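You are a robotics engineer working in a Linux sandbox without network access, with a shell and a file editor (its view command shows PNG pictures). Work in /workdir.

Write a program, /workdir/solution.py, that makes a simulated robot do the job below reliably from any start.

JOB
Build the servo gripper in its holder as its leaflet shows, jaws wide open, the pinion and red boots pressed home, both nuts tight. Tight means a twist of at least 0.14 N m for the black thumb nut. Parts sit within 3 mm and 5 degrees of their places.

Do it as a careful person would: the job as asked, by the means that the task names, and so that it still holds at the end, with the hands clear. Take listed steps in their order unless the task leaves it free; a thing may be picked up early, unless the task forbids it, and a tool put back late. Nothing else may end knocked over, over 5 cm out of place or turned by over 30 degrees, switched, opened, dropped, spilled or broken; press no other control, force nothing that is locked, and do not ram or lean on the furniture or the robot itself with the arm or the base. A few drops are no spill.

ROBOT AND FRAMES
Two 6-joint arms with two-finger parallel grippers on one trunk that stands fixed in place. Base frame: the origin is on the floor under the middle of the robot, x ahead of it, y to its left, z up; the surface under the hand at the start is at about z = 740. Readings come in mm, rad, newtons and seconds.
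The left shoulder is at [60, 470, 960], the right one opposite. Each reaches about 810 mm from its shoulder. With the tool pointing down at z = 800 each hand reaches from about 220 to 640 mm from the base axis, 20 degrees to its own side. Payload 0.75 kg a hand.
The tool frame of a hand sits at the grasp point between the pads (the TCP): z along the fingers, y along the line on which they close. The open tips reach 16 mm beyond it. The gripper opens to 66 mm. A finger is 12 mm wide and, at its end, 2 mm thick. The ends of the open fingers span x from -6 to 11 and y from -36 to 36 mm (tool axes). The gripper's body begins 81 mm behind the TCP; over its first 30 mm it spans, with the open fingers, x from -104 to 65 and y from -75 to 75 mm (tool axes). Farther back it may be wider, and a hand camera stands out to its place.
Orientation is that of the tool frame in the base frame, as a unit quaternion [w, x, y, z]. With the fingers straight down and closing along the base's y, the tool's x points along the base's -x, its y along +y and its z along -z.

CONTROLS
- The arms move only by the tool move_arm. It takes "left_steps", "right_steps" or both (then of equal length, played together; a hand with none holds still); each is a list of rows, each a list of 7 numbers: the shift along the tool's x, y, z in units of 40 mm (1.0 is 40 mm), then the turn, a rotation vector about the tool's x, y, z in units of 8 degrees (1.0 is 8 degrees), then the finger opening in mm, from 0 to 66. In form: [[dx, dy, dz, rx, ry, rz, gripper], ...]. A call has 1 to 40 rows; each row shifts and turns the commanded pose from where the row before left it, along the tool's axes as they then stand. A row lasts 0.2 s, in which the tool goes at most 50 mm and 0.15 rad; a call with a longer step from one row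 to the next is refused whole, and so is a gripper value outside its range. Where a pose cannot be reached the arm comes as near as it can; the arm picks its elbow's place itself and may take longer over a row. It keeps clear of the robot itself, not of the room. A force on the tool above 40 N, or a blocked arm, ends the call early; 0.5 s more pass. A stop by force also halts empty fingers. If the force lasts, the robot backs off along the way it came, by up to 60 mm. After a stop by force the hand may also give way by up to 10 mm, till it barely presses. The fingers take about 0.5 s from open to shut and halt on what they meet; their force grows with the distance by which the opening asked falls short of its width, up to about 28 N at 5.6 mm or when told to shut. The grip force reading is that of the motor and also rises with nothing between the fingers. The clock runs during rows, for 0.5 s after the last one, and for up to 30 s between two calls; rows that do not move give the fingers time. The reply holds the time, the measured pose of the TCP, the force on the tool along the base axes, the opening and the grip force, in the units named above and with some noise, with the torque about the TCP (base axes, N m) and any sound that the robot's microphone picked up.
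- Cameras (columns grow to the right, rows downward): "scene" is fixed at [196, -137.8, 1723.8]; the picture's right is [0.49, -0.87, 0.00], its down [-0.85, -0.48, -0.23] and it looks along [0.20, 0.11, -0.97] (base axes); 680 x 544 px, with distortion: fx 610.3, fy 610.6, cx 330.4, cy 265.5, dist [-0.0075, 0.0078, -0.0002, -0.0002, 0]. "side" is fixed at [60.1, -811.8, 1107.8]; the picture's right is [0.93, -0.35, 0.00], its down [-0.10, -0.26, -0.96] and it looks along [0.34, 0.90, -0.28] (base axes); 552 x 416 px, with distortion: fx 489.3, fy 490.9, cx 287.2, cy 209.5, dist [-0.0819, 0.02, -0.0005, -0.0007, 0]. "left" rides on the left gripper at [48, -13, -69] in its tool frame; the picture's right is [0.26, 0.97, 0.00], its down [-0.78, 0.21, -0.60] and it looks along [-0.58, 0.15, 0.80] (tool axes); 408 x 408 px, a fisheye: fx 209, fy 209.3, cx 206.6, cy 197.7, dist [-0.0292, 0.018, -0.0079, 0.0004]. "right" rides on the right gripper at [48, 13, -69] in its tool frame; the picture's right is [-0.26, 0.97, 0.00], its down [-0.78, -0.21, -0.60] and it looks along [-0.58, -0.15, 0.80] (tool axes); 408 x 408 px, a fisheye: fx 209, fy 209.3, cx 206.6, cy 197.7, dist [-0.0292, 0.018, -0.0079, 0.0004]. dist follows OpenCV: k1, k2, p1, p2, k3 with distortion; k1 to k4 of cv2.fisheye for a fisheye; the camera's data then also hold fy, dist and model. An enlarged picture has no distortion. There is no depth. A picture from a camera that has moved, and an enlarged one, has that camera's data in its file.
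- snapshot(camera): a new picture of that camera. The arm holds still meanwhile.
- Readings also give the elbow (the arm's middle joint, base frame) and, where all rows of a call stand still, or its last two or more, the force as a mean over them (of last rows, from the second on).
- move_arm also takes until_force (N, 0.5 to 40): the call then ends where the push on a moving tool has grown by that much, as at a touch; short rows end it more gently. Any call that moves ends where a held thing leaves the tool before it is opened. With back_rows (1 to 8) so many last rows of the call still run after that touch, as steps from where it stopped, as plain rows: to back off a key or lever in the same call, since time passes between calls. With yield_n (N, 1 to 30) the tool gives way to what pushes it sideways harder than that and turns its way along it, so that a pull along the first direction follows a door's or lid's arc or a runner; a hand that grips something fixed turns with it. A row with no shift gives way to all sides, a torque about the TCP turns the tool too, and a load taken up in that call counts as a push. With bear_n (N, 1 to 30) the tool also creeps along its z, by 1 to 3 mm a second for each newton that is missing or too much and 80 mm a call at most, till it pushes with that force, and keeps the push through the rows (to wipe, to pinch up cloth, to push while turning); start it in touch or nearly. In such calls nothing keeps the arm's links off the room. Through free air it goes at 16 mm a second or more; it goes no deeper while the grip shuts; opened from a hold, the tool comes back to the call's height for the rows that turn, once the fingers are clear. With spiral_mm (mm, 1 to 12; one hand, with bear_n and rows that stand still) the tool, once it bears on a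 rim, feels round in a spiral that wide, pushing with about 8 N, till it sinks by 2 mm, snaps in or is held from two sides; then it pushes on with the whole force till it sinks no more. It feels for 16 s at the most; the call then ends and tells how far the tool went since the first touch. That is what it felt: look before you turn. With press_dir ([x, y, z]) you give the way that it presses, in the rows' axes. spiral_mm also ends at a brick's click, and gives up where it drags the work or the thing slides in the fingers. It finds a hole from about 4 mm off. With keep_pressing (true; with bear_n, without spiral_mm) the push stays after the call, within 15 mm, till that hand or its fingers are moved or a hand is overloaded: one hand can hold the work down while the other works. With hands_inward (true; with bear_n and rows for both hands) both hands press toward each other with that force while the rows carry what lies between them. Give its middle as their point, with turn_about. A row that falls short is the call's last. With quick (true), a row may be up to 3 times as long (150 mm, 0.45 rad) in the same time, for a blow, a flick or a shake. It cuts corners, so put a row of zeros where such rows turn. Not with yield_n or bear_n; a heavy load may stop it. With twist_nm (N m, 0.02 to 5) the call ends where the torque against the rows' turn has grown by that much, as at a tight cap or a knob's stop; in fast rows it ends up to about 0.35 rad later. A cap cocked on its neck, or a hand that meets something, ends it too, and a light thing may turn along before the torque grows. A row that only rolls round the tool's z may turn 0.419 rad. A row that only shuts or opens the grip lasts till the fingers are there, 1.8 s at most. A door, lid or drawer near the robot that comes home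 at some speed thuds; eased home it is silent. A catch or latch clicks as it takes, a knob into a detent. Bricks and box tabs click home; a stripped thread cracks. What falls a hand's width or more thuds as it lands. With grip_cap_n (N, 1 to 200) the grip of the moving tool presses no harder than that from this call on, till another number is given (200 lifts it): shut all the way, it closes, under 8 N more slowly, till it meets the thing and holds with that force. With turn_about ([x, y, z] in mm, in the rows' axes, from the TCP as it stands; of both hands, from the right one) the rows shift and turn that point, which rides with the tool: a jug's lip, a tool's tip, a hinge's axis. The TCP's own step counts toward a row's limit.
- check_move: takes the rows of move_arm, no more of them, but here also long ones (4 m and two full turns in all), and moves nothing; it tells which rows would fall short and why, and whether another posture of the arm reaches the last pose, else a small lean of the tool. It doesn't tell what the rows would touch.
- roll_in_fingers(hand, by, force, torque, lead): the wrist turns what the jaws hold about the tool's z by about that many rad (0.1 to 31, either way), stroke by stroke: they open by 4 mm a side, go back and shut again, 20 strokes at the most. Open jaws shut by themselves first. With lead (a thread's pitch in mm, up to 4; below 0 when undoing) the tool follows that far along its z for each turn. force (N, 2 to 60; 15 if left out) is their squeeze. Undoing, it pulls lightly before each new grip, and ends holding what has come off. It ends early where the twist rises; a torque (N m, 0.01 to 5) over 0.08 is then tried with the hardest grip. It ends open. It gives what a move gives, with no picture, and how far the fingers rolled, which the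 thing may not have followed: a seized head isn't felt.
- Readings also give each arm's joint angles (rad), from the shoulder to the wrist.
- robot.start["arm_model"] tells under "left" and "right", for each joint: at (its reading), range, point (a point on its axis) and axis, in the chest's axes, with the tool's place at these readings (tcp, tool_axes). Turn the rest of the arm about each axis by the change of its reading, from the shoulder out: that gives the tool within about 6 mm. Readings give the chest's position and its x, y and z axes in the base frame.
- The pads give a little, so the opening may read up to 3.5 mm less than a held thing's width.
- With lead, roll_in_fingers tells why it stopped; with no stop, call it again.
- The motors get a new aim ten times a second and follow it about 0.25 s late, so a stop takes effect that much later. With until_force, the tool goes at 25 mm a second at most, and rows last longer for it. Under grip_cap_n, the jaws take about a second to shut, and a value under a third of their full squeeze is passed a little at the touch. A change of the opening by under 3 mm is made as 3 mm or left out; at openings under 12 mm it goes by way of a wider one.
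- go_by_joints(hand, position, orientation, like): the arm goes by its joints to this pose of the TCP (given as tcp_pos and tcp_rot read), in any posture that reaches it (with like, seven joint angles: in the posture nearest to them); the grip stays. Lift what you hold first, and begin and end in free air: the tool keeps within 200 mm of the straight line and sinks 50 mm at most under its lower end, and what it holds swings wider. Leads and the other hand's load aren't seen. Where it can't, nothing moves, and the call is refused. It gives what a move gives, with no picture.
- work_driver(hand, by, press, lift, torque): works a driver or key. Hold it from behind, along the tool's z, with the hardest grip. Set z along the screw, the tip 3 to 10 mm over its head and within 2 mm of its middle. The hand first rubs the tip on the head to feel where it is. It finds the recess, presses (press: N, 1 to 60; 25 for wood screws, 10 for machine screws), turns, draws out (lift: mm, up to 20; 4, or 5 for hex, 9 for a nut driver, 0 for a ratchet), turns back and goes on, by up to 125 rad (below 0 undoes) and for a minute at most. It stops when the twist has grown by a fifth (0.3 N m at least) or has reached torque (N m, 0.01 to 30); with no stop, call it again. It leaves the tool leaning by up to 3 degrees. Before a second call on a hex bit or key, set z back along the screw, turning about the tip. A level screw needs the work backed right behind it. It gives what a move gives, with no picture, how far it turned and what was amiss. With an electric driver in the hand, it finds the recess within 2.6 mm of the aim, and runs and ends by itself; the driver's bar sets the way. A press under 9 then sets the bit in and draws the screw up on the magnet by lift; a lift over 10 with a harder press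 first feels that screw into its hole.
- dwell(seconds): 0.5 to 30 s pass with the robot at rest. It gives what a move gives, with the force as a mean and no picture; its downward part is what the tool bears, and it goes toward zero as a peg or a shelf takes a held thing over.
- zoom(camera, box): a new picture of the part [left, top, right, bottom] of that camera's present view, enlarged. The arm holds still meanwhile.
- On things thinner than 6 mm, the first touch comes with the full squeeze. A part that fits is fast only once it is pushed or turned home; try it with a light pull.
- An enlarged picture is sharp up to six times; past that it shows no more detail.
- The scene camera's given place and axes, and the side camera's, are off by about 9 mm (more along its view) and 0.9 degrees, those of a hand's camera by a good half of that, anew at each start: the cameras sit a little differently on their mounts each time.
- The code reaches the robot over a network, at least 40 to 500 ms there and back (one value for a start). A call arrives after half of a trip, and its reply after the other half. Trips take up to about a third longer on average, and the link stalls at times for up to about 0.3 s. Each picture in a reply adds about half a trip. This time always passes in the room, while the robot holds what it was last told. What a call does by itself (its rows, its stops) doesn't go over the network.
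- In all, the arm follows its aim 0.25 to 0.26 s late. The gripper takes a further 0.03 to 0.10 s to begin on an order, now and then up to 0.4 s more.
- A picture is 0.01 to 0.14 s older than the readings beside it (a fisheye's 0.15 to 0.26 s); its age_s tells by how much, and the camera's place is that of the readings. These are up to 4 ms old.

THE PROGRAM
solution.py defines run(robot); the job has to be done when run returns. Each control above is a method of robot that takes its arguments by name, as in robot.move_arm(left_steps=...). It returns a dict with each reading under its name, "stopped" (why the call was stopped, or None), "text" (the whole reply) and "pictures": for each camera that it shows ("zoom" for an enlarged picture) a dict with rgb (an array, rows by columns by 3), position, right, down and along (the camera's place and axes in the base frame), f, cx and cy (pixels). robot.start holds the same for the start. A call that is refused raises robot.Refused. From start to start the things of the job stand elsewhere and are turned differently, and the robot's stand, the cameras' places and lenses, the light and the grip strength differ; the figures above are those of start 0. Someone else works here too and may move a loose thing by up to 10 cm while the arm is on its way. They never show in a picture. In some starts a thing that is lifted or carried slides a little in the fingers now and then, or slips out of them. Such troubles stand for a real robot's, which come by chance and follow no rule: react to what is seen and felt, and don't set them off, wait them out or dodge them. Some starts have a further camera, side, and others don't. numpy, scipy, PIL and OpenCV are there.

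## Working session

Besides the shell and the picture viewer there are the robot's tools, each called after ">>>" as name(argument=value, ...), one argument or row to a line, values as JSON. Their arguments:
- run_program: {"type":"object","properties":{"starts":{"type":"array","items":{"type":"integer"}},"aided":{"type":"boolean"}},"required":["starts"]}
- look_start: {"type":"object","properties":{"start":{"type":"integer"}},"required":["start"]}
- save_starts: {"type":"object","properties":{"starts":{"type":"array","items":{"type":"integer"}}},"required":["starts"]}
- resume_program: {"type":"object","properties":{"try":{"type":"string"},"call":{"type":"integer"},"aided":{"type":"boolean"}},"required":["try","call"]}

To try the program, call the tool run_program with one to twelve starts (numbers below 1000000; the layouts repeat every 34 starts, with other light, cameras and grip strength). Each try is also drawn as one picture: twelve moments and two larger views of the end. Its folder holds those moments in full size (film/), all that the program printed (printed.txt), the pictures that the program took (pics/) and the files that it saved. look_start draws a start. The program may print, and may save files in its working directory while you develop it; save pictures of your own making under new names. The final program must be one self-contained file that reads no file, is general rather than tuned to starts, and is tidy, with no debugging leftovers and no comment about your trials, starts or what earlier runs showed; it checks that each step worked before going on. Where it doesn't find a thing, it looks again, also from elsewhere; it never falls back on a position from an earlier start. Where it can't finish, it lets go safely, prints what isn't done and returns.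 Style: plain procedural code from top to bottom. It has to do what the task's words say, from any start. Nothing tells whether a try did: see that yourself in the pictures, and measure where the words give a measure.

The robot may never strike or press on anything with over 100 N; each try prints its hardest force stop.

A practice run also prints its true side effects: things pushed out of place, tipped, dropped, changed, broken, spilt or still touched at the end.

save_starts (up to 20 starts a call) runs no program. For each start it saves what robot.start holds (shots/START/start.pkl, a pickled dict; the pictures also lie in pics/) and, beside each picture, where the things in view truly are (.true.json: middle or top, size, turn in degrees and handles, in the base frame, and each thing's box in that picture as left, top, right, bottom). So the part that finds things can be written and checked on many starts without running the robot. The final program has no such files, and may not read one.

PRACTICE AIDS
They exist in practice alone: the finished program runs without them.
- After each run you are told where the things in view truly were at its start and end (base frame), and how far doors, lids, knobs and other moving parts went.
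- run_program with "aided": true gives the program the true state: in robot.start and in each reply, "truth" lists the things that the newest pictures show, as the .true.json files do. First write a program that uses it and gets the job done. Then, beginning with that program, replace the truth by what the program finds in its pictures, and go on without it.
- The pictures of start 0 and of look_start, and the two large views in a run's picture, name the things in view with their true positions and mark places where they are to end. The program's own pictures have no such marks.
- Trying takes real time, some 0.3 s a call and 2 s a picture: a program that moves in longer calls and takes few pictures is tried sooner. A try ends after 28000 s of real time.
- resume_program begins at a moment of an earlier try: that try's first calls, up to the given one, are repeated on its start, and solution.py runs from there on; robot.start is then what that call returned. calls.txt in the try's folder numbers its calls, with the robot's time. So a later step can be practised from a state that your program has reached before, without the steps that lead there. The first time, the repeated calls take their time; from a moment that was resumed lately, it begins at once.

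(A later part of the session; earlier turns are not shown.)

View /workdir/v/a.png

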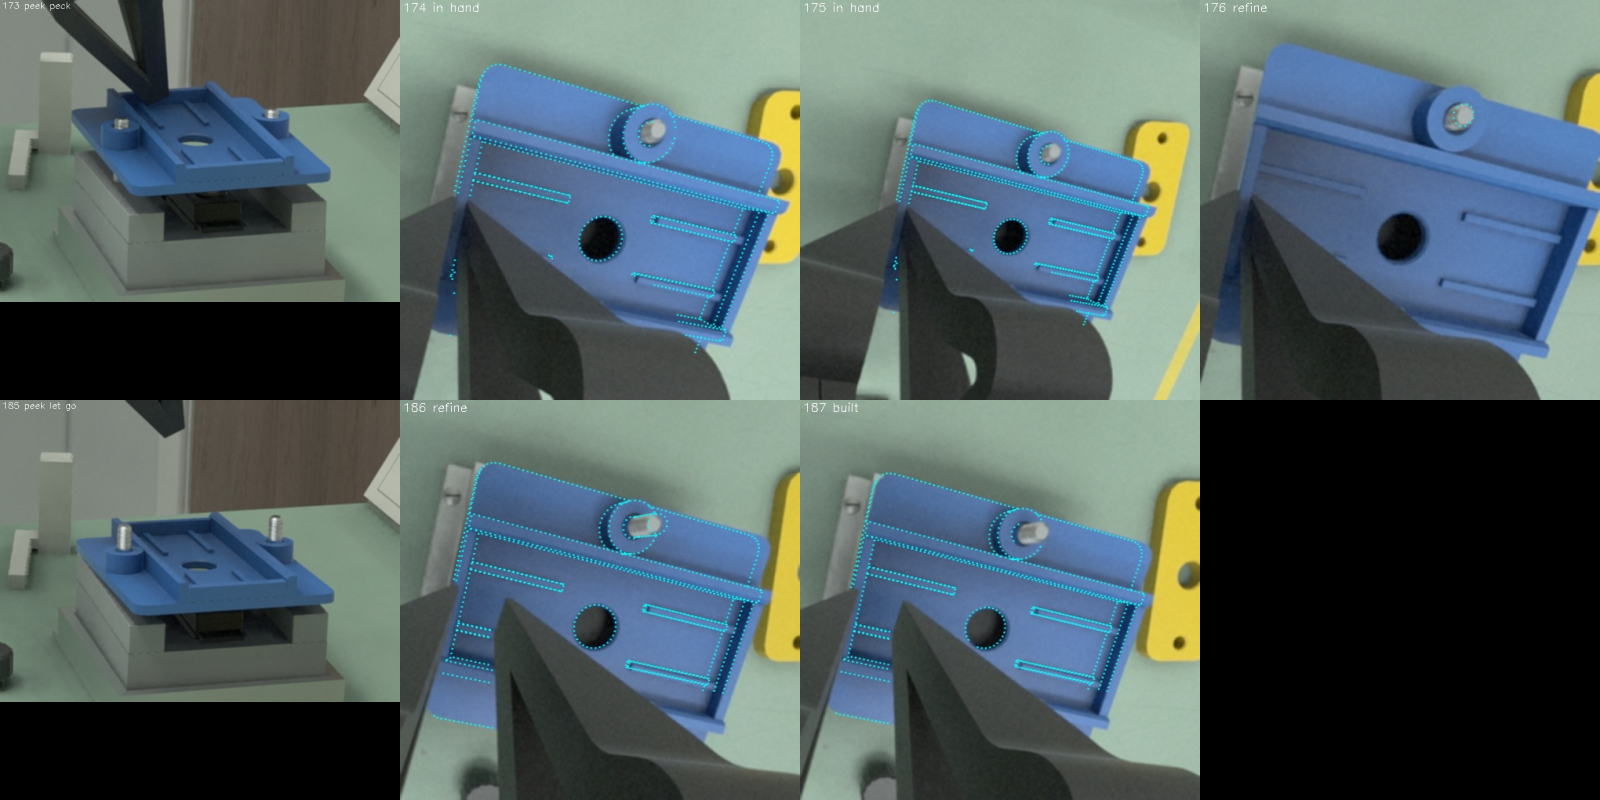

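```bash
cd /workdir; cat src/f_calibration.py; for f in runs/0{26,27,28,29,30,31,34}_start*/log.txt; do a=$(grep -m1 "plan plate.*None" $f | sed 's/.*build at \(\[[^]]*\]\).*/\1/'); b=$(grep -m1 "STEP plate" $f | sed 's/.*STEP plate \[(\[[0-9.-]*, [0-9.-]*, \([0-9.]*\)\], [0-9.-]*, \([0-9]*\),.*/\1 \2/'); c=$(grep -m1 "built plate" $f | cut -d' ' -f7-); echo "$a $b | $c"; done | sort | cut -c1-100
```

```text
# ---------------------------------------------------------------------------
# Where everything truly is. One estimate holds the holder's place, each camera's
# mounting and each arm's errors; pictures of known shapes refine it.
# ---------------------------------------------------------------------------

UNKNOWNS = {"holder": slice(0, 4), "scene": slice(4, 10),
            "left": slice(10, 16), "left joints": slice(16, 22), "left play": slice(22, 28), "left base": slice(28, 31),
            "right": slice(31, 37), "right joints": slice(37, 43), "right play": slice(43, 49),
            "right base": slice(49, 52), "housing": slice(52, 55)}
JOINT_OFFSETS = np.array([1.6, 0.6, 0.8, 5.0, 2.5, 5.0]) * DEG
JOINT_PLAY = np.array([0.001, 0.0015, 0.002, 0.004, 0.004, 0.004])
ARM_PLAY = spread(0.3, 0.1)
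HOUSING_PLAY = np.array([0.8, 0.8, 0.9 * DEG])
TABLE_HEIGHT = 740.0


def camera_pose(picture):
    pose = shift(picture["position"])
    left, _, right = np.linalg.svd(np.column_stack([picture["right"], picture["down"], picture["along"]]))
    pose[:3, :3] = left @ right
    return pose


def read_pose(reply, hand):
    w, *vector = unit(reply[hand + "_tcp_rot"])
    return shift(reply[hand + "_tcp_pos"]) @ turn(unit(vector) * 2 * np.arctan2(np.linalg.norm(vector), w))


def start_work(robot):
    """Everything that the program keeps track of."""
    start = robot.start
    chest = np.array(start["chest position"])
    lenses = {name: {"pose": camera_pose(picture), "f": picture["f"], "fisheye": name in HANDS,
                     "centre": np.array([picture["cx"], picture["cy"]]), "size": picture["rgb"].shape[1::-1]}
              for name, picture in start["pictures"].items()}
    work = {"robot": robot, "lenses": lenses, "parts": [], "arms": {}, "touched": False, "fixtures": [], "heard": "",
            "shunned": [], "failed": [], "before": None, "leaflet": np.inf, "estimate": np.zeros(55)}
    work["estimate"][2] = TABLE_HEIGHT
    for hand, way in zip(HANDS, SIDES):
        model = start["arm_model"][hand]
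        arm = {"hand": hand, "way": way, "shoulder": chest + model["point"][1], "base": np.zeros(3),
               "limits": np.delete(model["range"], 2, axis=0), "grip": start[hand + "_opening"],
               "mount": inverse(read_pose(start, hand)) @ lenses[hand]["pose"], "slack": np.zeros(6),
               "holds": None, "bound": False, "looseness": 2.0, "looked from": np.zeros(6), "joints": np.zeros(6)}
        work["arms"][hand] = arm
        take_readings(arm, start)
        arm["slack"] = np.zeros(6)
    of_arm = [*np.diag(spread([4, 4, 9], 0.45)), *JOINT_OFFSETS ** 2, *JOINT_PLAY ** 2, 25, 25, 2]
    work["doubt"] = np.diag([900, 900, 4, 0.1, *np.diag(spread([6, 6, 14], 0.7)), *of_arm, *of_arm, 0, 0, 0])
    return work


def take_readings(arm, reply):
    """The pose reading is finer than the joint readings, except for its turn."""
    hand = arm["hand"]
    joints = np.delete(reply[hand + "_joint angles"], 2)
    error = to_six(read_pose(reply, hand) @ inverse(tool_pose(arm, joints)))
    error[:3] = reply[hand + "_tcp_pos"] + arm["base"] - tool_pose(arm, joints)[:3, 3]
    scale = np.array([1, 1, 1, 80, 80, 80]) / 0.06
    slopes = jacobian(arm, joints) * scale[:, None]
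    joints = joints + np.linalg.solve(slopes.T @ slopes + np.eye(6) / 0.0006 ** 2, slopes.T @ (error * scale))
    arm["slack"], arm["joints"] = arm["slack"] + arm["joints"] - joints, joints
    arm["opening"] = reply[hand + "_opening"]
    arm["force"], arm["torque"] = np.array(reply[hand + "_wrist_force"]), np.array(reply[hand + "_torque"])


def known(work, name, estimate=None):
    return (work["estimate"] if estimate is None else estimate)[UNKNOWNS[name]]


def holder_pose(work, estimate=None):
    """The housing's frame: where the holder is, and how the housing has slid in it."""
    x, y, z, yaw = known(work, "holder", estimate) + np.insert(known(work, "housing", estimate), 2, 0)
    return shift(x, y, z) @ turn_z(yaw)


def table_height(work):
    return known(work, "holder")[2]


def joint_errors(work, arm, estimate=None):
    return known(work, arm["hand"] + " joints", estimate) + known(work, arm["hand"] + " play", estimate)


def true_joints(work, arm):
    return arm["joints"] + joint_errors(work, arm)


def fade(work, name, kept, play):
    """Keep only a share of what was learnt about something that has this much play."""
    which = UNKNOWNS[name]
    work["estimate"][which] *= kept
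    work["doubt"][which] *= kept
    work["doubt"][:, which] *= kept
    work["doubt"][which, which] += (1 - kept ** 2) * np.diag(play) ** 2


def loosen(work, arm, joints):
    """What was learnt about the play in an arm's joints fades as they move to these angles."""
    kept = np.exp(-np.linalg.norm(joints - arm["looked from"]) / 0.4)
    fade(work, arm["hand"] + " play", kept, JOINT_PLAY * arm["looseness"])
    arm["looked from"] = joints


def true_tool(work, arm):
    return tool_pose(arm, true_joints(work, arm))


def true_mount(work, arm, estimate=None):
    return arm["mount"] @ from_six(known(work, arm["hand"], estimate))


def true_camera(work, view, estimate=None):
    """The true pose of the camera that took a view."""
    name = view["camera"]
    if name not in HANDS:
        return view["pose"] @ from_six(known(work, name, estimate))
    arm = work["arms"][name]
    tool = tool_pose(arm, view["joints"] + joint_errors(work, arm, estimate))
    return shift(known(work, name + " base", estimate) - arm["base"]) @ tool @ true_mount(work, arm, estimate)


def take_view(work, camera, points=None, margin=8.0):
    """An enlarged picture that holds the given points of the room, or all that the camera sees."""
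    lens, arm = work["lenses"][camera], work["arms"].get(camera)
    view = {"camera": camera, "pose": lens["pose"], "joints": arm["joints"] if arm else None}
    border = 60 if arm else 0
    low, high = np.array([border, border]), np.array(lens["size"]) - border
    if points is not None:
        points = apply(inverse(true_camera(work, view)), points)
        sideways = np.linalg.norm(points[:, :2], axis=1, keepdims=True) + 1e-9
        angle = np.arctan2(sideways, points[:, 2:])
        pixels = points[:, :2] / sideways * lens["f"] * (angle if arm else np.tan(np.minimum(angle, 1.4)))
        pixels = np.clip(pixels + lens["centre"], low, high)
        half = np.maximum(np.ptp(pixels, axis=0) / 2 + margin * lens["f"] / np.linalg.norm(points, axis=1).mean(), 34)
        middle = np.clip((pixels.min(axis=0) + pixels.max(axis=0)) / 2, low + 34, high - 34)
        low, high = np.maximum(middle - half, low), np.minimum(middle + half, high)
    picture = work["robot"].zoom(camera=camera, box=[int(v) for v in (*low, *high)])["pictures"]["zoom"]
    view.update(make_view(picture), pose=camera_pose(picture))
    if arm:
        loosen(work, arm, arm["joints"])
    return view


def placed(pose, bodies):
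    return [(shape, pose @ own) for shape, own in bodies]


def refine(work, view, bodies, pose_for, play, screens=(), least=0.4):
    """Fit bodies whose pose before the camera follows from the estimate, and learn from the fit."""
    estimate, doubt = work["estimate"], work["doubt"]
    pose = pose_for(estimate)
    back = inverse(pose)
    slopes = np.column_stack([to_six(back @ pose_for(estimate + step)) / 1e-4 for step in np.eye(len(estimate)) * 1e-4])
    expected = slopes @ doubt @ slopes.T + play
    radius = 2.5 * np.sqrt(np.trace(expected[:3, :3]))
    count = int(np.clip(4 * radius, 6, 90))
    guesses = np.random.default_rng(0).multivariate_normal(np.zeros(6), 2 * (expected + expected.T) / 2, count)
    starts = [np.eye(4)] + [pose @ from_six(guess) @ back for guess in guesses]
    fit = locate(view, placed(pose, bodies), pose, expected, screens, starts, 1.4 * radius, keep=1 + count // 12)
    fit["surprise"], fit["seen"] = fit["six"] @ np.linalg.solve(expected, fit["six"]), fit["motion"] @ pose
    fit["good"] = fit["found"] > least and fit["count"] > 25 and fit["surprise"] < (45 if fit["found"] > 0.5 else 14)
    note("refine", view["camera"], "found %.2f n %d surprise %.1f" % (fit["found"], fit["count"], fit["surprise"]), six(from_six(fit["six"])))  #D
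    sketch(view, "refine", placed(fit["motion"] @ pose, bodies), screens)  #D
    if fit["good"]:
        gain, information = doubt @ slopes.T, fit["information"]
        work["estimate"] = estimate + gain @ np.linalg.solve(expected, fit["six"])
        doubt = doubt - gain @ information @ np.linalg.solve(np.eye(6) + expected @ information, gain.T)
        work["doubt"] = (doubt + doubt.T) / 2
        for hand, arm in work["arms"].items():
            base = known(work, hand + " base").copy()
            arm.update(shoulder=arm["shoulder"] + base - arm["base"], base=base)
    return fit


def hand_screens(work, view, load=True):
    """The fingers, and what they hold, in the frame of their own camera."""
    arm = work["arms"].get(view["camera"])
    if arm is None:
        return []
    tool = inverse(true_mount(work, arm))
    screens = finger_bodies(tool, arm["opening"])
    if load and arm["holds"]:
        screens.append((SHAPES[arm["holds"]["kind"]], tool @ arm["in hand"]))
    return screens


def look_at_fingers(work, arm):
    """Learn how the hand's camera sits, from the open fingers."""
    bodies = finger_bodies(np.eye(4), arm["opening"])
    tips = [[x, side * 45, z] for side in SIDES for x, z in ((12, 16), (-8, -8))]
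    view = take_view(work, arm["hand"], apply(true_tool(work, arm), tips), margin=10)
    return refine(work, view, bodies, lambda estimate: inverse(true_mount(work, arm, estimate)),
                  spread(0.4, 0.3))["good"]


def built_bodies(work, but=None):
    """The holder, the housing and the parts that are built in, in the housing's frame."""
    return [(SHAPES["holder"], np.eye(4)), (SHAPES["housing"], np.eye(4))] + [
        (SHAPES[part["kind"]], part["seat"]) for part in work["parts"] if part["state"] == "built" and part is not but]


def loose_bodies(work, but=None):
    return [(SHAPES[part["kind"]], part["pose"]) for part in work["parts"]
            if part["state"] == "loose" and part["pose"] is not None and part is not but]


def housing_touched(work):
    """The housing may have slid in its holder."""
    work["touched"] = True
    fade(work, "housing", 0.7, HOUSING_PLAY)


def look_at_housing(work, camera):
    """Refine the estimate by a picture of the housing and of what is rigid with it."""
    rigid = ["housing", "plate", "cover"] + ([] if work["touched"] else ["holder"])
    is_rigid = [any(shape is SHAPES[kind] for kind in rigid) for shape, _ in built_bodies(work)]
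    bodies = list(itertools.compress(built_bodies(work), is_rigid))
    others = list(itertools.compress(built_bodies(work), np.logical_not(is_rigid)))
    unsure = np.diag(work["doubt"])[UNKNOWNS[camera + " joints"]].max() > (1.8 * DEG) ** 2 if camera in HANDS else True
    corners = np.vstack([apply(holder_pose(work) @ pose, shape["corners"]) for shape, pose in bodies])
    view = take_view(work, camera, corners, 25 if unsure else 6)
    screens = placed(inverse(true_camera(work, view)), placed(holder_pose(work), others) + loose_bodies(work))
    return refine(work, view, bodies,
                  lambda estimate: inverse(true_camera(work, view, estimate)) @ holder_pose(work, estimate),
                  ARM_PLAY, screens + hand_screens(work, view))


  | 
  | 
  | 
  | 
  | 
89 148 plan plate seat 0.6 direct 2.4 best 2.4 left at [30. 0. 10.] z [-0.5 0. -0.87] x [-0.87 0. 0.
90 126 plan plate seat 0.5 direct 0.5 best 0.5 left at [15. 0. 8.] z [-0.09 0. -1. ] x [-1. 0. 0.09]
92 139 plan plate seat 0.8 direct 1.0 best 1.0 left at [15. 0. 9.] z [-0.42 0. -0.91] x [-0.91 0. 0.
[0. 33. 9.] 792.0 0 | 0.67 n 1162 [0.1 0.1 -0.5 0.1 -0.2 0. ]
[15. 0. 10.] 792.0 0 | 0.65 n 1188 [0.1 -0.1 -0.4 -0.1 0.1 0. ]
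[15. 0. 8.] 792.0 0 | 0.58 n 1179 [-0. 0.2 -0.4 0. 0. -0. ]
[15. 0. 8.] 792.0 0 | 0.59 n 900 [0. -0.1 -0.6 -0.1 0.4 0. ]
[15. 0. 8.] 792.0 0 | 0.60 n 1171 [0. -0.2 -0.5 -0.1 -0.1 0. ]
[15. 0. 8.] 792.0 0 | 0.60 n 620 [-0.1 0.1 0. 0.2 -0.2 -0. ]
[15. 0. 8.] 792.0 0 | 0.65 n 1159 [0.1 0.2 -0.5 -0. 0.1 -0. ]
[15. 0. 8.] 792.0 0 | 0.68 n 1190 [0. 0.1 -0.3 0.1 -0.1 0. ]
[15. 0. 9.] 792.0 0 | 0.55 n 942 [-0. 0.2 -0.3 0.2 -0.2 -0. ]
[15. 0. 9.] 792.0 0 | 0.56 n 606 [0. 0.2 -0.5 0.2 -0.2 -0. ]
[15. 0. 9.] 792.0 0 | 0.58 n 1121 [-0.1 0.1 -0.4 0. 0.1 0. ]
[15. 0. 9.] 792.0 0 | 0.65 n 603 [-0.1 -0. -0.2 0.4 0. -0.1]
[21. 0. 7.] 792.0 0 | 0.60 n 611 [0. 0.1 -0.1 0.1 -0.3 -0. ]
[21. 0. 7.] 792.0 0 | 0.64 n 1026 [-0. 0. -0.1 0. 0. 0. ]
[21. 0. 8.] 792.0 0 | 0.52 n 1198 [-0.3 0.2 -0. 0.1 -0.1 -0.1]
[21. 0. 8.] 792.0 0 | 0.64 n 1107 [0.1 0.1 -0.5 -0. -0.1 -0. ]
[21. 0. 8.] 792.0 0 | 0.64 n 1140 [0. 0.2 -0.5 0.1 -0.2 -0. ]
[21. 0. 8.] 792.0 0 | 0.65 n 1170 [0.1 0.1 -0.6 0.1 0.2 0. ]
[21. 0. 8.] 792.0 0 | 0.66 n 1199 [0.4 -0.3 -0.3 0.2 -0. -0. ]
[21. 0. 8.] 792.0 0 | 0.67 n 1162 [-0.1 0.1 -0.5 0.2 -0.1 0. ]
[21. 0. 9.] 792.0 0 | 0.58 n 1141 [-0.1 0.1 -0.5 0.1 0.1 0. ]
[21. 0. 9.] 792.0 0 | 0.62 n 1173 [0. 0.2 -0.7 0.3 -0.4 -0. ]
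[21. 0. 9.] 792.0 0 | 0.62 n 1188 [-0. -0.1 -0.3 -0. -0.2 0. ]
[21. 0. 9.] 792.0 0 | 0.64 n 1182 [-0. -0. -0. 0.1 -0.1 -0. ]
[21. 0. 9.] 792.0 0 | 0.65 n 603 [0.1 -0. -0.5 0.4 0. -0. ]
[21. 0. 9.] 792.0 0 | 0.66 n 1178 [-0. 0.1 -0.5 0.2 -0.3 -0. ]
[21. 0. 9.] 792.0 0 | 0.66 n 1187 [-0.1 0. -0.5 0.1 -0.4 -0. ]
[21. 0. 9.] 792.0 0 | 0.66 n 1196 [-0. 0.1 -0.5 0.2 -0.2 -0. ]
[30. 0. 10.] 792.0 0 | 0.60 n 1185 [0. 0.1 -0.6 0.4 -0.2 -0.1]
[30. 0. 10.] 792.0 0 | 0.60 n 609 [-0.9 0.1 -1.3 0.3 -0.4 0.5]
[30. 0. 10.] 792.0 0 | 0.61 n 632 [-0.1 0.1 -0.5 0.3 -0.2 -0.1]
[30. 0. 10.] 792.0 0 | 0.62 n 612 [-0.6 0.1 -0.8 0.1 -0.4 -0.2]
[30. 0. 10.] 792.0 0 | 0.63 n 611 [-0.2 0.4 -0.8 0.3 -0.1 -0.2]
[30. 0. 10.] 792.0 0 | 0.64 n 1181 [0. -0.2 -0.5 -0.2 -0.2 0. ]
[30. 0. 10.] 792.0 0 | 0.64 n 1182 [0.1 0.1 -0.4 0.3 -0.2 -0. ]
[48. 0. 10.] 792.0 0 | 0.47 n 1068 [-0.1 -0.3 -0.3 0.3 -0.1 -0.1]
[48. 0. 10.] 792.0 0 | 0.48 n 1066 [-2.9 0.5 -2.3 -0. 0.1 -1.7]
[48. 0. 10.] 792.0 0 | 0.49 n 1097 [0.1 0.7 0.2 0.1 -0. -0.4]
[48. 0. 9.] 792.0 0 | 0.67 n 891 [0. 0. -0.3 0.2 -0.1 -0. ]
[48. 0. 9.] 792.0 0 | 0.68 n 781 [-0.1 -0.1 -0.1 0.3 -0.1 -0. ]
[48. 0. 9.] 795.0 5 | 0.45 n 867 [0.7 -0. 0.4 -0.2 0.8 0.1]
```

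```bash
cd /workdir; sed -n 1,80p src/c_models.py; cat src/g_motion.py
```

```text
# ---------------------------------------------------------------------------
# The kit and the gripper. A part's frame has z up as it is built in, from its underside.
# ---------------------------------------------------------------------------

SIDES = (-1, 1)
STUD_Y = 33.0
TOOTH = 2 * np.pi / 24
BOOT_SIZE = np.array([18.5, 22.5])


def mirrored(side, near, far):
    return sorted([side * near, side * far])


def housing_shape():
    """The origin is on the table under the servo's shaft."""
    pieces = [block(-42, -10.6, -42, 42, 4, 32.7), block(30.6, 42, -42, 42, 4, 32.7)]
    for side in SIDES:
        pieces += [block(-42, 42, *mirrored(side, 10.6, 42), 4, 32.7),
                   block(-42, 42, *mirrored(side, 27, 42), 32.7, 45),
                   cylinder(0, side * STUD_Y, 3, 45, 72.5, rims=())]
    marks = [circle(0, side * STUD_Y, 2.7, 72.7) for side in SIDES]
    marks.append(outline(rectangle(-10.6, 30.6, -10.6, 10.6), 32.7))
    return make_shape(pieces, marks, hidden=[block(-12, 32, -12, 12, 4, 7)])


def holder_shape():
    """The tray that the housing stands in, with a millimetre of play."""
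    pieces = []
    for side in SIDES:
        pieces += [block(-48, 48, *mirrored(side, 43.3, 48), 0, 18),
                   block(*mirrored(side, 43.3, 48), -48, 48, 0, 18),
                   block(*mirrored(side, 48, 57.5), -47.7, 47.7, 0, 3)]
    return make_shape(pieces, [circle(side * 53.5, y, 3.7, 3.3) for side in SIDES for y in (-35.8, 35.8)])


def servo_shape():
    pieces = [block(-19.75, 19.75, -9.85, 9.85, 0.3, 34.9), block(-26.7, 26.7, -8.9, 8.9, 25.1, 27.4),
              cylinder(-9.9, 0, 3, 35.9, 41.8, rims=())]
    holes = [circle(a * 24.1, b * 4.95, 1.8, 27.4) for a in SIDES for b in SIDES]
    return make_shape(pieces, holes + [circle(-9.9, 0, 3, 41.8)] * 3)


def plate_shape():
    pieces, marks = [rounded_slab(50, 42, 5, 0, 4)], [circle(0, 0, 7.4, 4)]
    for side in SIDES:
        pieces += [block(-50, 50, *mirrored(side, 20.4, 24.6), 4, 12),
                   block(*mirrored(side, 46.5, 50), -20.4, 20.4, 4, 10),
                   cylinder(0, side * STUD_Y, 8, 4, 12)]
        pieces += [block(*mirrored(end, 15, 46.5), *mirrored(side, 8.8, 11.2), 4, 5.5) for end in SIDES]
        marks.append(circle(0, side * STUD_Y, 3.3, 12))
    return make_shape(pieces, marks)


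def pinion_shape():
    marks = [circle(0, 0, 5.2, 25.1)]
    for tooth in range(24):
        flanks = [[11.0, -1.0, 12.15], [13.15, -0.35, 12.15], [13.15, 0.35, 12.15], [11.0, 1.0, 12.15]]
        a, b, c, d = apply(turn_z(tooth * TOOTH), flanks)
        marks += [segment(a, b), segment(c, d)]
    pieces = [cylinder(0, 0, 6.12, 12.15, 24.2), cylinder(0, 0, 12.85, 4.3, 12.05, rims=())]
    return make_shape(pieces, marks, hidden=[cylinder(0, 0, 6, 0, 4.3)])


def rack_shape():
    """The origin is under the post's middle; the bar runs along -x with its teeth toward -y."""
    pieces = [block(-6, 6, -8, 8, 0, 48.8), block(-56, 6, 12, 20, 0, 7.6), block(-6, 6, 8, 12, 2.5, 7.6)]
    return make_shape(pieces, [outline(rectangle(-4.8, 4.8, -6.8, 6.8), 50)])


def cover_shape():
    holes = [circle(0, 0, 6.5, 8)] + [circle(0, side * STUD_Y, 3.3, 8) for side in SIDES]
    return make_shape([rounded_slab(18, 42, 8, 0, 8)], holes)


def nut_shape():
    pieces = [cylinder(0, 0, 10.7, 7, 14.9, rims=(1,)), cylinder(0, 0, 6.75, 0, 7, rims=(0,))]
    return make_shape(pieces, [circle(0, 0, 9.6, 16), circle(0, 0, 3.4, 0)])


# ---------------------------------------------------------------------------
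# Moving. A joint stands still until its command leads it by the friction band,
# so each command is sent that far ahead, in the direction that the joint goes.
# ---------------------------------------------------------------------------

FRICTION_BAND = np.array([0.002, 0.0165, 0.006, 0.003, 0.004, 0.003])
RESTING_LEAD = FRICTION_BAND * [1, 0.7, 1, 1, 1, 1]
STIFFNESS = np.array([75, 245, 225, 60, 70, 10]) * 1000.0
LANDING_SCATTER = np.array([0.0008, 0.001, 0.004, 0.002, 0.0015, 0.002])
SAFE_REACH = 592.0
WIDE_OPEN = 66.0
ROW_UNITS = np.array([40, 40, 40, 8 * DEG, 8 * DEG, 8 * DEG])


class Slipped(Exception):
    """The part has left the fingers."""


def point_slopes(arm, joints, point):
    """The Jacobian for a point that rides with the tool."""
    slopes = jacobian(arm, joints)
    slopes[:3] += np.cross(slopes[3:].T, tool_pose(arm, joints)[:3, :3] @ point).T
    return slopes


def pressing_lead(arm, newtons, point=TIP):
    """How far each command has to lead its joint for the point to press straight down."""
    return -newtons * point_slopes(arm, arm["joints"], point)[2] / STIFFNESS


def send(work, arm, commands, openings, **options):
    """Play joint commands, one to a row. Gives why it stopped, or None.

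    Rows are relative, so the arm's slack (how far its command leads it) is kept count of.
    Unless the hand is bound by what it touches, the slack lies within the friction band.
    """
    before = arm["joints"]
    poses = [tool_pose(arm, joints) for joints in [before + arm["slack"], *commands]]
    rows = []
    for start, end, opening in zip(poses, poses[1:], np.broadcast_to(openings, len(commands))):
        step = to_six(inverse(start) @ end)
        count = int(max(np.linalg.norm(step[:3]) / 48, np.linalg.norm(step[3:]) / 0.14)) + 1
        stages = [between(start, end, share) for share in np.linspace(0, 1, count + 1)]
        rows += [[*map(float, to_six(inverse(a) @ b) / ROW_UNITS), float(np.clip(opening, 0, WIDE_OPEN))]
                 for a, b in zip(stages, stages[1:])]
    for first in range(0, len(rows), 40):
        reply = work["robot"].move_arm(**{arm["hand"] + "_steps": rows[first:first + 40]}, **options)
        for each in work["arms"].values():
            take_readings(each, reply)
        work["heard"] += reply.get("heard") or ""
        if reply["stopped"]:
            break
    arm["grip"], arm["slack"] = rows[-1][6], commands[-1] - arm["joints"]
    if reply["stopped"]:
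        arm["slack"] = pressing_lead(arm, max(arm["force"][2], 0))
    if arm["force"][2] < 9 and not arm["bound"]:
        arm["slack"] = np.clip(arm["slack"], -FRICTION_BAND, FRICTION_BAND)
    if arm["holds"] and arm["grip"] == 0:
        if arm["opening"] < arm["width"] / 2 or "left the tool" in (reply["stopped"] or ""):
            raise Slipped
    return reply["stopped"]


def leads_for(arm, path):
    """For each step of a path in joint angles, the lead that overcomes the friction."""
    lead, leads = np.clip(arm["slack"], -RESTING_LEAD, RESTING_LEAD), []
    for row in range(1, len(path)):
        ahead = path[min(row + 1, len(path) - 1)] - path[row - 1]
        lead = np.where(np.abs(ahead) > 0.0003, np.sign(ahead) * FRICTION_BAND, lead)
        leads.append(lead)
    return np.array(leads)


def follow(work, arm, path, opening=None):
    """Go through true joint angles, one to a row."""
    path = np.vstack([arm["joints"], np.array(path) - joint_errors(work, arm)])
    leads = leads_for(arm, path)
    stopped = send(work, arm, path[1:] + leads, arm["grip"] if opening is None else opening)
    if not stopped and arm["force"][2] < 6.5 and not arm["bound"]:
        went_far = np.abs(path[-1] - path[0]).max() > 0.25
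        trust = np.clip(np.abs(arm["joints"] - path[0]) / 0.012, 0, 0.6) + 0.4 * went_far
        arm["slack"] += trust * (leads[-1] - arm["slack"])
    return stopped


def paced(arm, joints_at, pace, least=1):
    """Joint angles along a way that runs from 0 to 1, at no more than pace mm a row, eased at both ends."""
    shares = np.linspace(0, 1, 25)
    joints = np.unwrap([joints_at(share) for share in shares], axis=0)
    poses = [tool_pose(arm, q) for q in joints]
    steps = np.array([to_six(inverse(a) @ b) for a, b in zip(poses, poses[1:])])
    effort = np.max([np.linalg.norm(steps[:, :3], axis=1) / pace,
                     np.linalg.norm(steps[:, 3:], axis=1) / min(0.115, pace / 150),
                     np.abs(np.diff(joints, axis=0)).max(axis=1) / 0.2], axis=0)
    effort = np.concatenate([[0], np.cumsum(effort + 1e-9)])
    speeds = np.ones(max(least, int(np.ceil(effort[-1] + (1 if effort[-1] > 3 else 0)))))
    speeds[[0, -1]] = 0.5 if effort[-1] > 3 else 1
    along = np.interp(np.cumsum(speeds) / speeds.sum() * effort[-1], effort, shares)
    return np.column_stack([np.interp(along, shares, column) for column in joints.T])


def within_reach(arm, pose, reach=SAFE_REACH):
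    """The pose, drawn level toward the shoulder as far as the reach needs."""
    wrist = wrist_of(arm, pose)
    excess = np.hypot(*wrist[:2]) - np.sqrt(max(reach ** 2 - wrist[2] ** 2, 1))
    return shift(-max(excess, 0) * unit(wrist * [1, 1, 0])) @ pose


def reachable_joints(arm, pose):
    return joints_for(arm, within_reach(arm, pose, UPPER_ARM + FOREARM - 3))


def straight(arm, start, end, pace):
    return paced(arm, lambda share: reachable_joints(arm, between(start, end, share)), pace)


def glide(work, arm, pose, pace, opening=None):
    """Straight to a true pose of the tool."""
    return follow(work, arm, straight(arm, true_tool(work, arm), pose, pace), opening)


def miss(work, arm, pose, point=None):
    """How far the point (by default between the fingertips) and the tool's turn are from the pose."""
    tool, point = true_tool(work, arm), TIP if point is None else point
    return apply(pose, point) - apply(tool, point), to_six(pose @ inverse(tool))[3:]


def sparing_step(arm, slopes, wanted):
    """The joint step for a small motion. A joint that moves lands a little off, so any that can be spared stays put."""
    choices = []
    for moving in itertools.product((0, 1), repeat=6):
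        free = slopes * moving
        step = np.linalg.solve(free.T @ free + 900 * np.eye(6), free.T @ wanted)
        scatter = LANDING_SCATTER * np.where(step * arm["slack"] > 0, 1.0, 1.5) * np.linalg.norm(free, axis=0)
        choices.append((np.sum((slopes @ step - wanted) ** 2) + np.sum(scatter ** 2), step))
    return min(choices, key=lambda choice: choice[0])[1]


def nudge(work, arm, pose, point=TIP, pace=5.0):
    """A short move."""
    joints, scale = true_joints(work, arm), 1 / np.array([0.4, 0.4, 1.0, 0.7 * DEG, 0.7 * DEG, 0.4 * DEG])
    offset, angle = miss(work, arm, pose, point)
    step = sparing_step(arm, point_slopes(arm, joints, point) * scale[:, None], np.concatenate([offset, angle]) * scale)
    if np.abs(step).max() > 0.06:
        return glide(work, arm, pose, pace)
    count = int(np.linalg.norm(offset) / pace) + 1
    return follow(work, arm, [joints + step * (row + 1) / count for row in range(count)])


def take_aim(work, arm, pose, point, mm, radius):
    """Hover where a stroke of the shoulder alone leads to the pose, true to so many mm within the radius."""
    scale = np.array([1 / mm, 1 / mm, 0, 0.25 / mm / DEG, 0.25 / mm / DEG, radius / mm])
    for attempt in range(12):
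        joints = true_joints(work, arm)
        slopes, wanted = point_slopes(arm, joints, point), np.concatenate(miss(work, arm, pose, point))
        swing = slopes[:, 1] / slopes[2, 1]
        left_over = (wanted - swing * wanted[2]) * scale
        note(" aim", (wanted - swing * wanted[2])[:2].round(2), (wanted[3:] / DEG).round(1), "h %.1f" % -wanted[2])  #D
        if np.linalg.norm(left_over) < 1.2 + 0.12 * attempt and 1 < -wanted[2] < 8:
            return
        step = sparing_step(arm, (slopes - np.outer(swing, slopes[2])) * scale[:, None], left_over)
        height = slopes[2] @ step - wanted[2]
        if not 2 < height < 7:
            step[1] = (4 - height) / slopes[2, 1]
        follow(work, arm, [joints + step])


def swing_by(work, arm, height, point):
    """Up or down by the shoulder alone, which keeps the tool on one arc."""
    joints, count = true_joints(work, arm), int(abs(height) / 3) + 1
    step = np.eye(6)[1] * height / point_slopes(arm, joints, point)[2, 1]
    return follow(work, arm, [joints + step * (row + 1) / count for row in range(count)])


def rub(work, arm, pose, point, radius, newtons=3.0):
    """Bear down lightly and circle in on the pose. The shoulder only presses; the other joints steer."""
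    joints, steers = true_joints(work, arm), np.array([1, 0, 1, 1, 1, 1])
    scale = np.array([1, 1, 3, 30, 30, 10 + radius])
    slopes = point_slopes(arm, joints, point) * steers * scale[:, None]
    offset, angle = miss(work, arm, pose, point)
    path = [arm["joints"]]
    for row in range(24):
        circling = 2.2 * (1 - row / 23) * np.array([np.cos(1.1 * row), np.sin(1.1 * row)])
        wanted = np.array([*(offset[:2] + circling), 0, 0, 0, angle[2]]) * scale
        path.append(arm["joints"] + np.linalg.solve(slopes.T @ slopes + 300 * np.eye(6), slopes.T @ wanted))
    leads = np.where(steers, leads_for(arm, np.array(path)), FRICTION_BAND) + pressing_lead(arm, newtons, point)
    return send(work, arm, path[1:] + leads, arm["grip"])


def sink(work, arm, pose, heights, point=TIP):
    """Down to heights over a pose, stage by stage, till something is in the way."""
    for height in heights:
        stopped = nudge(work, arm, lifted(pose, height), point)
        note("sink", height, miss(work, arm, lifted(pose, height), point)[0].round(1), arm["force"].round())  #D
        if stopped or arm["force"][2] > 9:
            break


def settle(work, arm, pose, heights):
    """Like sink, and on till the fingertips are at the pose. Tells whether they got there."""
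    sink(work, arm, pose, heights)
    for _ in range(3):
        offset = miss(work, arm, pose)[0]
        if arm["force"][2] > 9 or np.abs(offset).max() < 1.6:
            break
        nudge(work, arm, pose)
        note("settle", miss(work, arm, pose)[0].round(1), arm["force"].round())  #D
    return arm["force"][2] <= 9 and np.abs(miss(work, arm, pose)[0]).max() < 3


def set_grip(work, arm, opening, rows=1, **options):
    send(work, arm, [arm["joints"] + arm["slack"]] * rows, opening, **options)
    return arm["opening"]


def press_down(work, arm, newtons, point):
    """Press straight down where the hand is."""
    arm["bound"] = True
    lead = pressing_lead(arm, newtons, point)
    start, end = arm["joints"] + arm["slack"], arm["joints"] + lead + np.sign(lead) * FRICTION_BAND * [0, 1, 0, 0, 0, 0]
    return send(work, arm, [(start + end) / 2, end, end], arm["grip"])


def ease_off(work, arm):
    """Take back whatever push the hand has, without moving it."""
    send(work, arm, [arm["joints"] + arm["slack"] * share for share in (0.5, 0)], arm["grip"])


def lowest_point(arm, pose):
    points = [HAND_CORNERS, finger_points(arm["opening"])]
    if arm["holds"]:
        points.append(apply(arm["in hand"], SHAPES[arm["holds"]["kind"]]["corners"]))
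    return (np.vstack(points) @ pose[2, :3]).min() + pose[2, 3]


def travel_height(work):
    tops = [apply(pose, shape["corners"])[:, 2].max() for shape, pose in built_bodies(work)]
    return table_height(work) + max(tops) + 18


def at_travel_height(work, arm, pose):
    return within_reach(arm, lifted(pose, max(0.0, travel_height(work) - lowest_point(arm, pose))))


def rise(work, arm):
    """Straight up till hand and load clear everything on the table."""
    for _ in range(3):
        start = true_tool(work, arm)
        if lowest_point(arm, start) > travel_height(work) - 7:
            break
        glide(work, arm, at_travel_height(work, arm, start), 18.0)


def travel(work, arm, pose, opening=None):
    """Up, over by the joints, and down to the pose."""
    rise(work, arm)
    first, last = at_travel_height(work, arm, true_tool(work, arm)), at_travel_height(work, arm, pose)
    begin, end = reachable_joints(arm, first), reachable_joints(arm, last)
    loosen(work, arm, end)
    begin[5] += 2 * np.pi * np.round((true_joints(work, arm)[5] - begin[5]) / (2 * np.pi))

    def over(share):
        joints = begin + share * (end - begin)
        raised_joints = reachable_joints(arm, at_travel_height(work, arm, tool_pose(arm, joints)))
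        return joints + wrap(raised_joints - joints)

    legs = [paced(arm, over, 38.0)]
    if np.linalg.norm(last[:3, 3] - pose[:3, 3]) > 1:
        legs.append(straight(arm, last, pose, 18.0))
    stopped = follow(work, arm, np.vstack([*legs, legs[-1][-1]]), opening)
    if stopped or np.linalg.norm(miss(work, arm, pose)[0]) > 12:  #D
        note("TRAVEL SHORT", stopped, miss(work, arm, pose))  #D
    return stopped


def tool_along(heading, lean, flipped=False):
    """The tool pointing down, leaning toward the heading; flipped, its camera is on the upper side."""
    return turn_z(heading) @ turn_y(np.pi - lean) @ turn_z(np.pi * flipped)


def park(work, arm):
    """Out of the way of the other arm and of the scene camera."""
    place = arm["shoulder"] + [235, 0, 70]
    pose = shift(place) @ tool_along(0, 0)
    if np.linalg.norm(true_tool(work, arm)[:3, 3] - place) > 40:
        travel(work, arm, pose, None if arm["holds"] else WIDE_OPEN)


def make_room(work, arm=None):
    """Park every arm but the given one."""
    for other in work["arms"].values():
        if other is not arm:
            park(work, other)
```

```bash
cd /workdir; cat t52.py; cat src/d_vision.py; grep -h "plan boot" runs/029_start*/log.txt runs/031_start*/log.txt runs/034_start*/log.txt | grep -c askew;  grep -H "plan boot.*askew" runs/02[6-9]_start*/log.txt runs/031_start*/log.txt runs/034_start*/log.txt | cut -c1-110
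```

```text
from t42 import *
import base,time
def fake_move(work,parts,seat,detour=False):
    P=[(plan(work,p,holder_pose(work)@seat,detour),p) for p in parts]; P=[x for x in P if x[0]]
    if not P: OUT.append(parts[0]['kind']+':NONE'); parts[0].update(state='built',seat=seat); return
    r,p=min(P,key=lambda x:x[0][0]); OUT.append('%s%s:%s%.0f%s%s'%('EARLY-' if detour else '',p['kind'][:3],r[1]['hand'][0].upper(),r[0],r[2]['use'][0] if r[2]['use']!='build' else '','' if r[3] is None else '>'))
    if r[3] is None: p.update(state='built',seat=seat)
    else: p['pose']=r[3]
base.move_part=fake_move
for n in map(int,sys.argv[1:]):
    try: work=setup2(n)
    except Exception as e: print(n,'no',e); continue
    OUT=[]; t0=time.time()
    for kind,seat in STEPS:
        for it in range(8):
            if it<4 and kind in('servo','rack') and fetch_early(work): continue
            c=[p for p in work['parts'] if p['kind']==kind and p['state']=='loose']
            if not c: work['parts'].append(dict(kind=kind,state='built',seat=seat)); OUT.append(kind+':-'); break
            fake_move(work,c,seat)
            if part_in(work,kind,seat): break
    print(n,work['estimate'][:2],' '.join(OUT),'%.0fs'%(time.time()-t0),flush=True)
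# ---------------------------------------------------------------------------
# Finding a known shape in a picture. A body is a pair (shape, pose).
# ---------------------------------------------------------------------------

def make_view(picture):
    """An enlarged picture with its lens and its colour gradients."""
    rgb = cv2.GaussianBlur(np.asarray(picture["rgb"], np.float32), (0, 0), 0.8)
    red, green, blue = np.moveaxis(rgb, 2, 0)
    tones = np.dstack([(red + green + blue) / 3, (red - green) * 0.9, (red + green - 2 * blue) * 0.5])
    level = cv2.GaussianBlur(tones[..., 0], (0, 0), 7)[..., None] + 25
    gradients = np.dstack([cv2.Sobel(tones, cv2.CV_32F, 1, 0), cv2.Sobel(tones, cv2.CV_32F, 0, 1)]) / (8 * level)
    grain = float(np.median(np.linalg.norm(gradients[::3, ::3], axis=2)))
    return {"rgb": rgb, "gradients": gradients, "faint": 0.003 + 1.5 * grain,
            "f": picture["f"], "centre": np.array([picture["cx"], picture["cy"]]),
            "size": np.array(rgb.shape[1::-1])}


def project(view, points):
    """Pixels of points that are given in the camera's frame."""
    return points[..., :2] / np.maximum(points[..., 2:], 1e-3) * view["f"] + view["centre"]


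def sample(image, pixels):
    pixels = np.asarray(pixels, np.float32)
    flat = pixels.reshape(-1, 2)
    padded = np.vstack([flat, np.zeros((-len(flat) % 256 + 256, 2), np.float32)]).reshape(-1, 256, 2)
    values = cv2.remap(image, padded, None, cv2.INTER_LINEAR, borderMode=cv2.BORDER_REPLICATE)
    return values.reshape(-1, *image.shape[2:])[:len(flat)].reshape(*pixels.shape[:-1], *image.shape[2:])


def in_picture(view, points, margin=3):
    pixels = project(view, points)
    return (points[:, 2] > 10) & np.all((pixels > margin) & (pixels < view["size"] - 1 - margin), axis=1)


def blocked(bodies, points, grow=-0.2):
    """Whether the bodies stand between the camera and each point (all in the camera's frame)."""
    result = np.zeros(len(points), bool)
    for shape, pose in bodies:
        planes, starts = shape["solids"]
        normals = planes[:, :3] @ pose[:3, :3].T
        at_camera = planes[:, 3] - normals @ pose[:3, 3] - grow
        rate = points @ normals.T
        rate[np.abs(rate) < 1e-9] = 1e-9
        crossing = -at_camera / rate
        enter = np.maximum.reduceat(np.where(rate < 0, crossing, 0), starts, axis=1)
        leave = np.minimum.reduceat(np.where(rate > 0, crossing, 1), starts, axis=1)
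        result |= np.any(np.maximum(enter, 0) < np.minimum(leave, 1), axis=1)
    return result


def seen_edges(view, bodies, screens=(), most=600):
    """Edge samples of the bodies that nothing hides, in the camera's frame."""
    edges = []
    for shape, pose in bodies:
        eye = inverse(pose)[:3, 3]
        own = [shape["edges"]]
        for x, y, radius, z0, z1 in shape["rounds"]:
            away = np.hypot(eye[0] - x, eye[1] - y)
            if away > 1.2 * radius:
                for side in (-1, 1):
                    a = np.arctan2(eye[1] - y, eye[0] - x) + side * np.arccos(radius / away)
                    foot = [x + radius * np.cos(a), y + radius * np.sin(a)]
                    own.append(segment([*foot, z0], [*foot, z1]))
        own = np.vstack(own)
        edges.append(np.hstack([apply(pose, own[:, :3]), own[:, 3:] @ pose[:3, :3].T]))
    edges = np.vstack(edges)
    edges = edges[in_picture(view, edges[:, :3])]
    edges = edges[np.linalg.norm(np.cross(unit(edges[:, :3]), edges[:, 3:]), axis=1) > 0.25]
    edges = edges[::1 + len(edges) // (3 * most)]
    edges = edges[~blocked(bodies, edges[:, :3])]
    edges = edges[~blocked(screens, edges[:, :3], grow=0.6)]
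    return edges[::1 + len(edges) // (2 * most)]


def edge_pixels(view, edges):
    """Where the edge samples lie in the picture, and their normals there."""
    pixels = project(view, edges[:, :3])
    along = unit(project(view, edges[:, :3] + 0.1 * edges[:, 3:]) - pixels)
    return pixels, along[:, ::-1] * [1, -1]


def edge_strength(view, pixels, normals):
    """Change of colour across the normals, and the part of it that runs the wrong way."""
    gradient = np.concatenate([sample(view["gradients"][..., :3], pixels),
                               sample(view["gradients"][..., 3:], pixels)], axis=-1)
    nx, ny = normals[..., :1], normals[..., 1:]
    across = np.linalg.norm(gradient[..., :3] * nx + gradient[..., 3:] * ny, axis=-1)
    along = np.linalg.norm(gradient[..., :3] * ny - gradient[..., 3:] * nx, axis=-1)
    return across, along


def match_edges(view, pixels, normals, reach):
    """For each sample the offset to the likeliest edge along its normal, and its merit."""
    offsets = np.arange(-24, 25) * max(0.5, reach / 20)
    offsets = offsets[np.abs(offsets) <= reach + 1]
    across, along = edge_strength(view, pixels[:, None] + offsets[:, None] * normals[:, None], normals[:, None])
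    clear = np.maximum(across - 1.3 * along, 0)
    merit = clear ** 2 / (clear ** 2 + view["faint"] ** 2) * (0.75 + 0.25 * clear / (clear + 8 * view["faint"]))
    merit[:, 1:-1] *= (across[:, 1:-1] >= across[:, :-2]) & (across[:, 1:-1] >= across[:, 2:])
    merit[:, [0, -1]] = 0
    best = np.clip(np.argmax(merit * np.exp(-(offsets / reach) ** 2), axis=1), 1, len(offsets) - 2)
    rows = np.arange(len(pixels))
    before, at, after = (across[rows, best + k] for k in (-1, 0, 1))
    fine = np.clip((before - after) / (2 * np.minimum(before - 2 * at + after, -1e-9)), -0.5, 0.5)
    return offsets[best] + fine * (offsets[1] - offsets[0]), merit[rows, best]


def pixel_slopes(view, points, normals, pivot):
    """How far samples move along their normals for small shifts and turns about the pivot."""
    depth = points[:, 2:]
    pull = np.hstack([normals, -np.sum(normals * points[:, :2], axis=1, keepdims=True) / depth]) * view["f"] / depth
    return np.hstack([pull @ pivot[:3, :3], np.cross(points - pivot[:3, 3], pull) @ pivot[:3, :3]])


def fit_edges(view, bodies, pivot, doubt, screens=(), start=None, reaches=(9, 6, 4, 3, 2, 2)):
    """Move the bodies as one, about the pivot, till their edges lie on the picture's.

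    All poses are in the camera's frame. doubt is the covariance of the given place, along the
    pivot's axes. Gives the motion, the share of edges found, and the information that they hold.
    """
    motion, trust = np.eye(4) if start is None else start, np.linalg.inv(doubt)
    result = {"motion": motion, "six": np.zeros(6), "found": 0.0, "count": 0, "information": np.zeros((6, 6))}
    for reach in reaches:
        edges = seen_edges(view, [(shape, motion @ pose) for shape, pose in bodies], screens)
        if len(edges) < 12:
            return dict(result, found=0.0)
        pixels, normals = edge_pixels(view, edges)
        offset, merit = match_edges(view, pixels, normals, reach)
        slopes = pixel_slopes(view, edges[:, :3], normals, motion @ pivot)
        so_far = to_six(inverse(pivot) @ motion @ pivot)
        worth = min(1.0, 40 / len(edges)) / max(0.5, reach / 5) ** 2
        step = np.zeros(6)
        for width in (1.2, 0.8, 0.6, 0.5):
            left_over = (offset - slopes @ step) / max(width * reach, 1.2)
            weight = worth * merit * np.maximum(1 - left_over ** 2, 0) ** 2
            information = slopes.T @ (slopes * weight[:, None])
            step = np.linalg.solve(information + trust, slopes.T @ (weight * offset) - trust @ so_far)
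        motion = motion @ pivot @ from_six(step) @ inverse(pivot)
        near = np.exp(-((offset - slopes @ step) / 1.3) ** 2)
        result = {"motion": motion, "six": to_six(inverse(pivot) @ motion @ pivot),
                  "found": float(np.mean(merit * near)), "count": len(edges), "information": information}
    return result


def direction_maps(view, coarse):
    """For eight edge directions, how well an edge near each pixel agrees (every coarse-th pixel)."""
    if ("maps", coarse) not in view:
        gx, gy = view["gradients"][..., :3], view["gradients"][..., 3:]
        xx, xy, yy = (gx * gx).sum(2), (gx * gy).sum(2), (gy * gy).sum(2)
        maps = []
        for a in np.arange(8) * np.pi / 8:
            across = xx * np.cos(a) ** 2 + xy * np.sin(2 * a) + yy * np.sin(a) ** 2
            clear = np.maximum(across - 4 * (xx + yy - across), 0).astype(np.float32)
            merit = cv2.dilate(clear / (clear + (2 * view["faint"]) ** 2), np.ones((coarse | 1, coarse | 1)))
            maps.append(cv2.GaussianBlur(merit, (0, 0), 0.6 * coarse)[::coarse, ::coarse])
        view["maps", coarse] = np.array(maps, np.float32)
    return view["maps", coarse]


def best_shift(view, pixels, normals, radius, coarse=3):
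    """The shift in the picture, within the radius, that puts the most samples on edges."""
    span = int(radius / coarse) + 1
    maps = np.pad(direction_maps(view, coarse), ((0, 0), (span, span + 1), (span, span + 1)))
    bins = np.round(np.arctan2(normals[:, 1], normals[:, 0]) * 8 / np.pi).astype(int) % 8
    score = np.zeros((2 * span + 1, 2 * span + 1), np.float32)
    for (column, row), which in zip(np.round(pixels / coarse).astype(int), bins):
        score += maps[which, row:row + 2 * span + 1, column:column + 2 * span + 1]
    steps = np.arange(-span, span + 1)
    score *= (1 - 0.12 * (steps[:, None] ** 2 + steps ** 2) / span ** 2) / len(pixels)
    row, column = np.unravel_index(np.argmax(score), score.shape)
    return np.array([steps[column], steps[row]]) * coarse, float(score[row, column])


def locate(view, bodies, pivot, doubt, screens=(), starts=None, radius=0.0, keep=3):
    """Like fit_edges, from several starting motions, each first slid by up to radius mm."""
    trials = []
    for start in starts or [np.eye(4)]:
        edges = seen_edges(view, [(shape, start @ pose) for shape, pose in bodies], screens, most=150)
        if len(edges) < 12:
            continue
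        middle = np.median(edges[:, :3], axis=0)
        moved, score = best_shift(view, *edge_pixels(view, edges), radius * view["f"] / middle[2])
        target = unit(middle + [*(moved * middle[2] / view["f"]), 0]) * np.linalg.norm(middle)
        trials.append((score, shift(target - middle) @ start))
    trials.sort(key=lambda trial: -trial[0])
    fits = [fit_edges(view, bodies, pivot, doubt, screens, start) for _, start in trials[:keep]]
    fits.append(fit_edges(view, bodies, pivot, doubt, screens, (starts or [None])[0]))
    return max(fits, key=lambda fit: fit["found"] * min(1.0, fit["count"] / 40))


10
runs/028_start1/log.txt:754 1249 plan boot part 0.6 seat 0.3 direct inf best 9.2 right askew at [-3. 0. 12.] z
runs/028_start14/log.txt:661 1019 plan boot part 1.0 seat 0.2 direct inf best 10.0 right askew at [-3. 0. 12.]
runs/028_start14/log.txt:696 1071 plan boot part 1.0 seat 0.2 direct inf best 9.6 right askew at [-3. 0. 12.] 
runs/028_start14/log.txt:756 1144 plan boot part 1.2 seat 0.0 direct inf best 9.9 right askew at [-3. 0. 12.] 
runs/029_start6/log.txt:61 121 plan boot part 9.3 seat 0.4 direct inf best 19.3 left askew at [1. 0. 12.] z [-
runs/031_start1/log.txt:664 1011 plan boot part 0.3 seat 0.3 direct inf best 8.8 right askew at [0. 0. 12.] z 
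runs/031_start1/log.txt:693 1067 plan boot part 0.3 seat 0.3 direct inf best 8.8 right askew at [0. 0. 12.] z 
runs/031_start1/log.txt:763 1171 plan boot part 0.5 seat 0.4 direct inf best 9.0 right askew at [0. 0. 12.] z 
runs/034_start35/log.txt:785 1140 plan boot part 0.4 seat 0.3 direct inf best 8.9 right askew at [0. 0. 12.] z
runs/034_start35/log.txt:815 1181 plan boot part 0.5 seat 0.3 direct inf best 9.0 right askew at [0. 0. 12.] z
runs/034_start35/log.txt:881 1270 plan boot part 0.7 seat 0.4 direct inf best 9.3 right askew at [0. 0. 12.] z
runs/034_start40/log.txt:58 128 plan boot part 9.2 seat 0.4 direct inf best 19.2 left askew at [1. 0. 12.] z [
runs/034_start48/log.txt:643 1018 plan boot part 1.1 seat 0.2 direct inf best 10.0 right askew at [0. 0. 12.] 
runs/034_start48/log.txt:705 1092 plan boot part 1.2 seat 0.0 direct inf best 9.7 right askew at [0. 0. 12.] z
```

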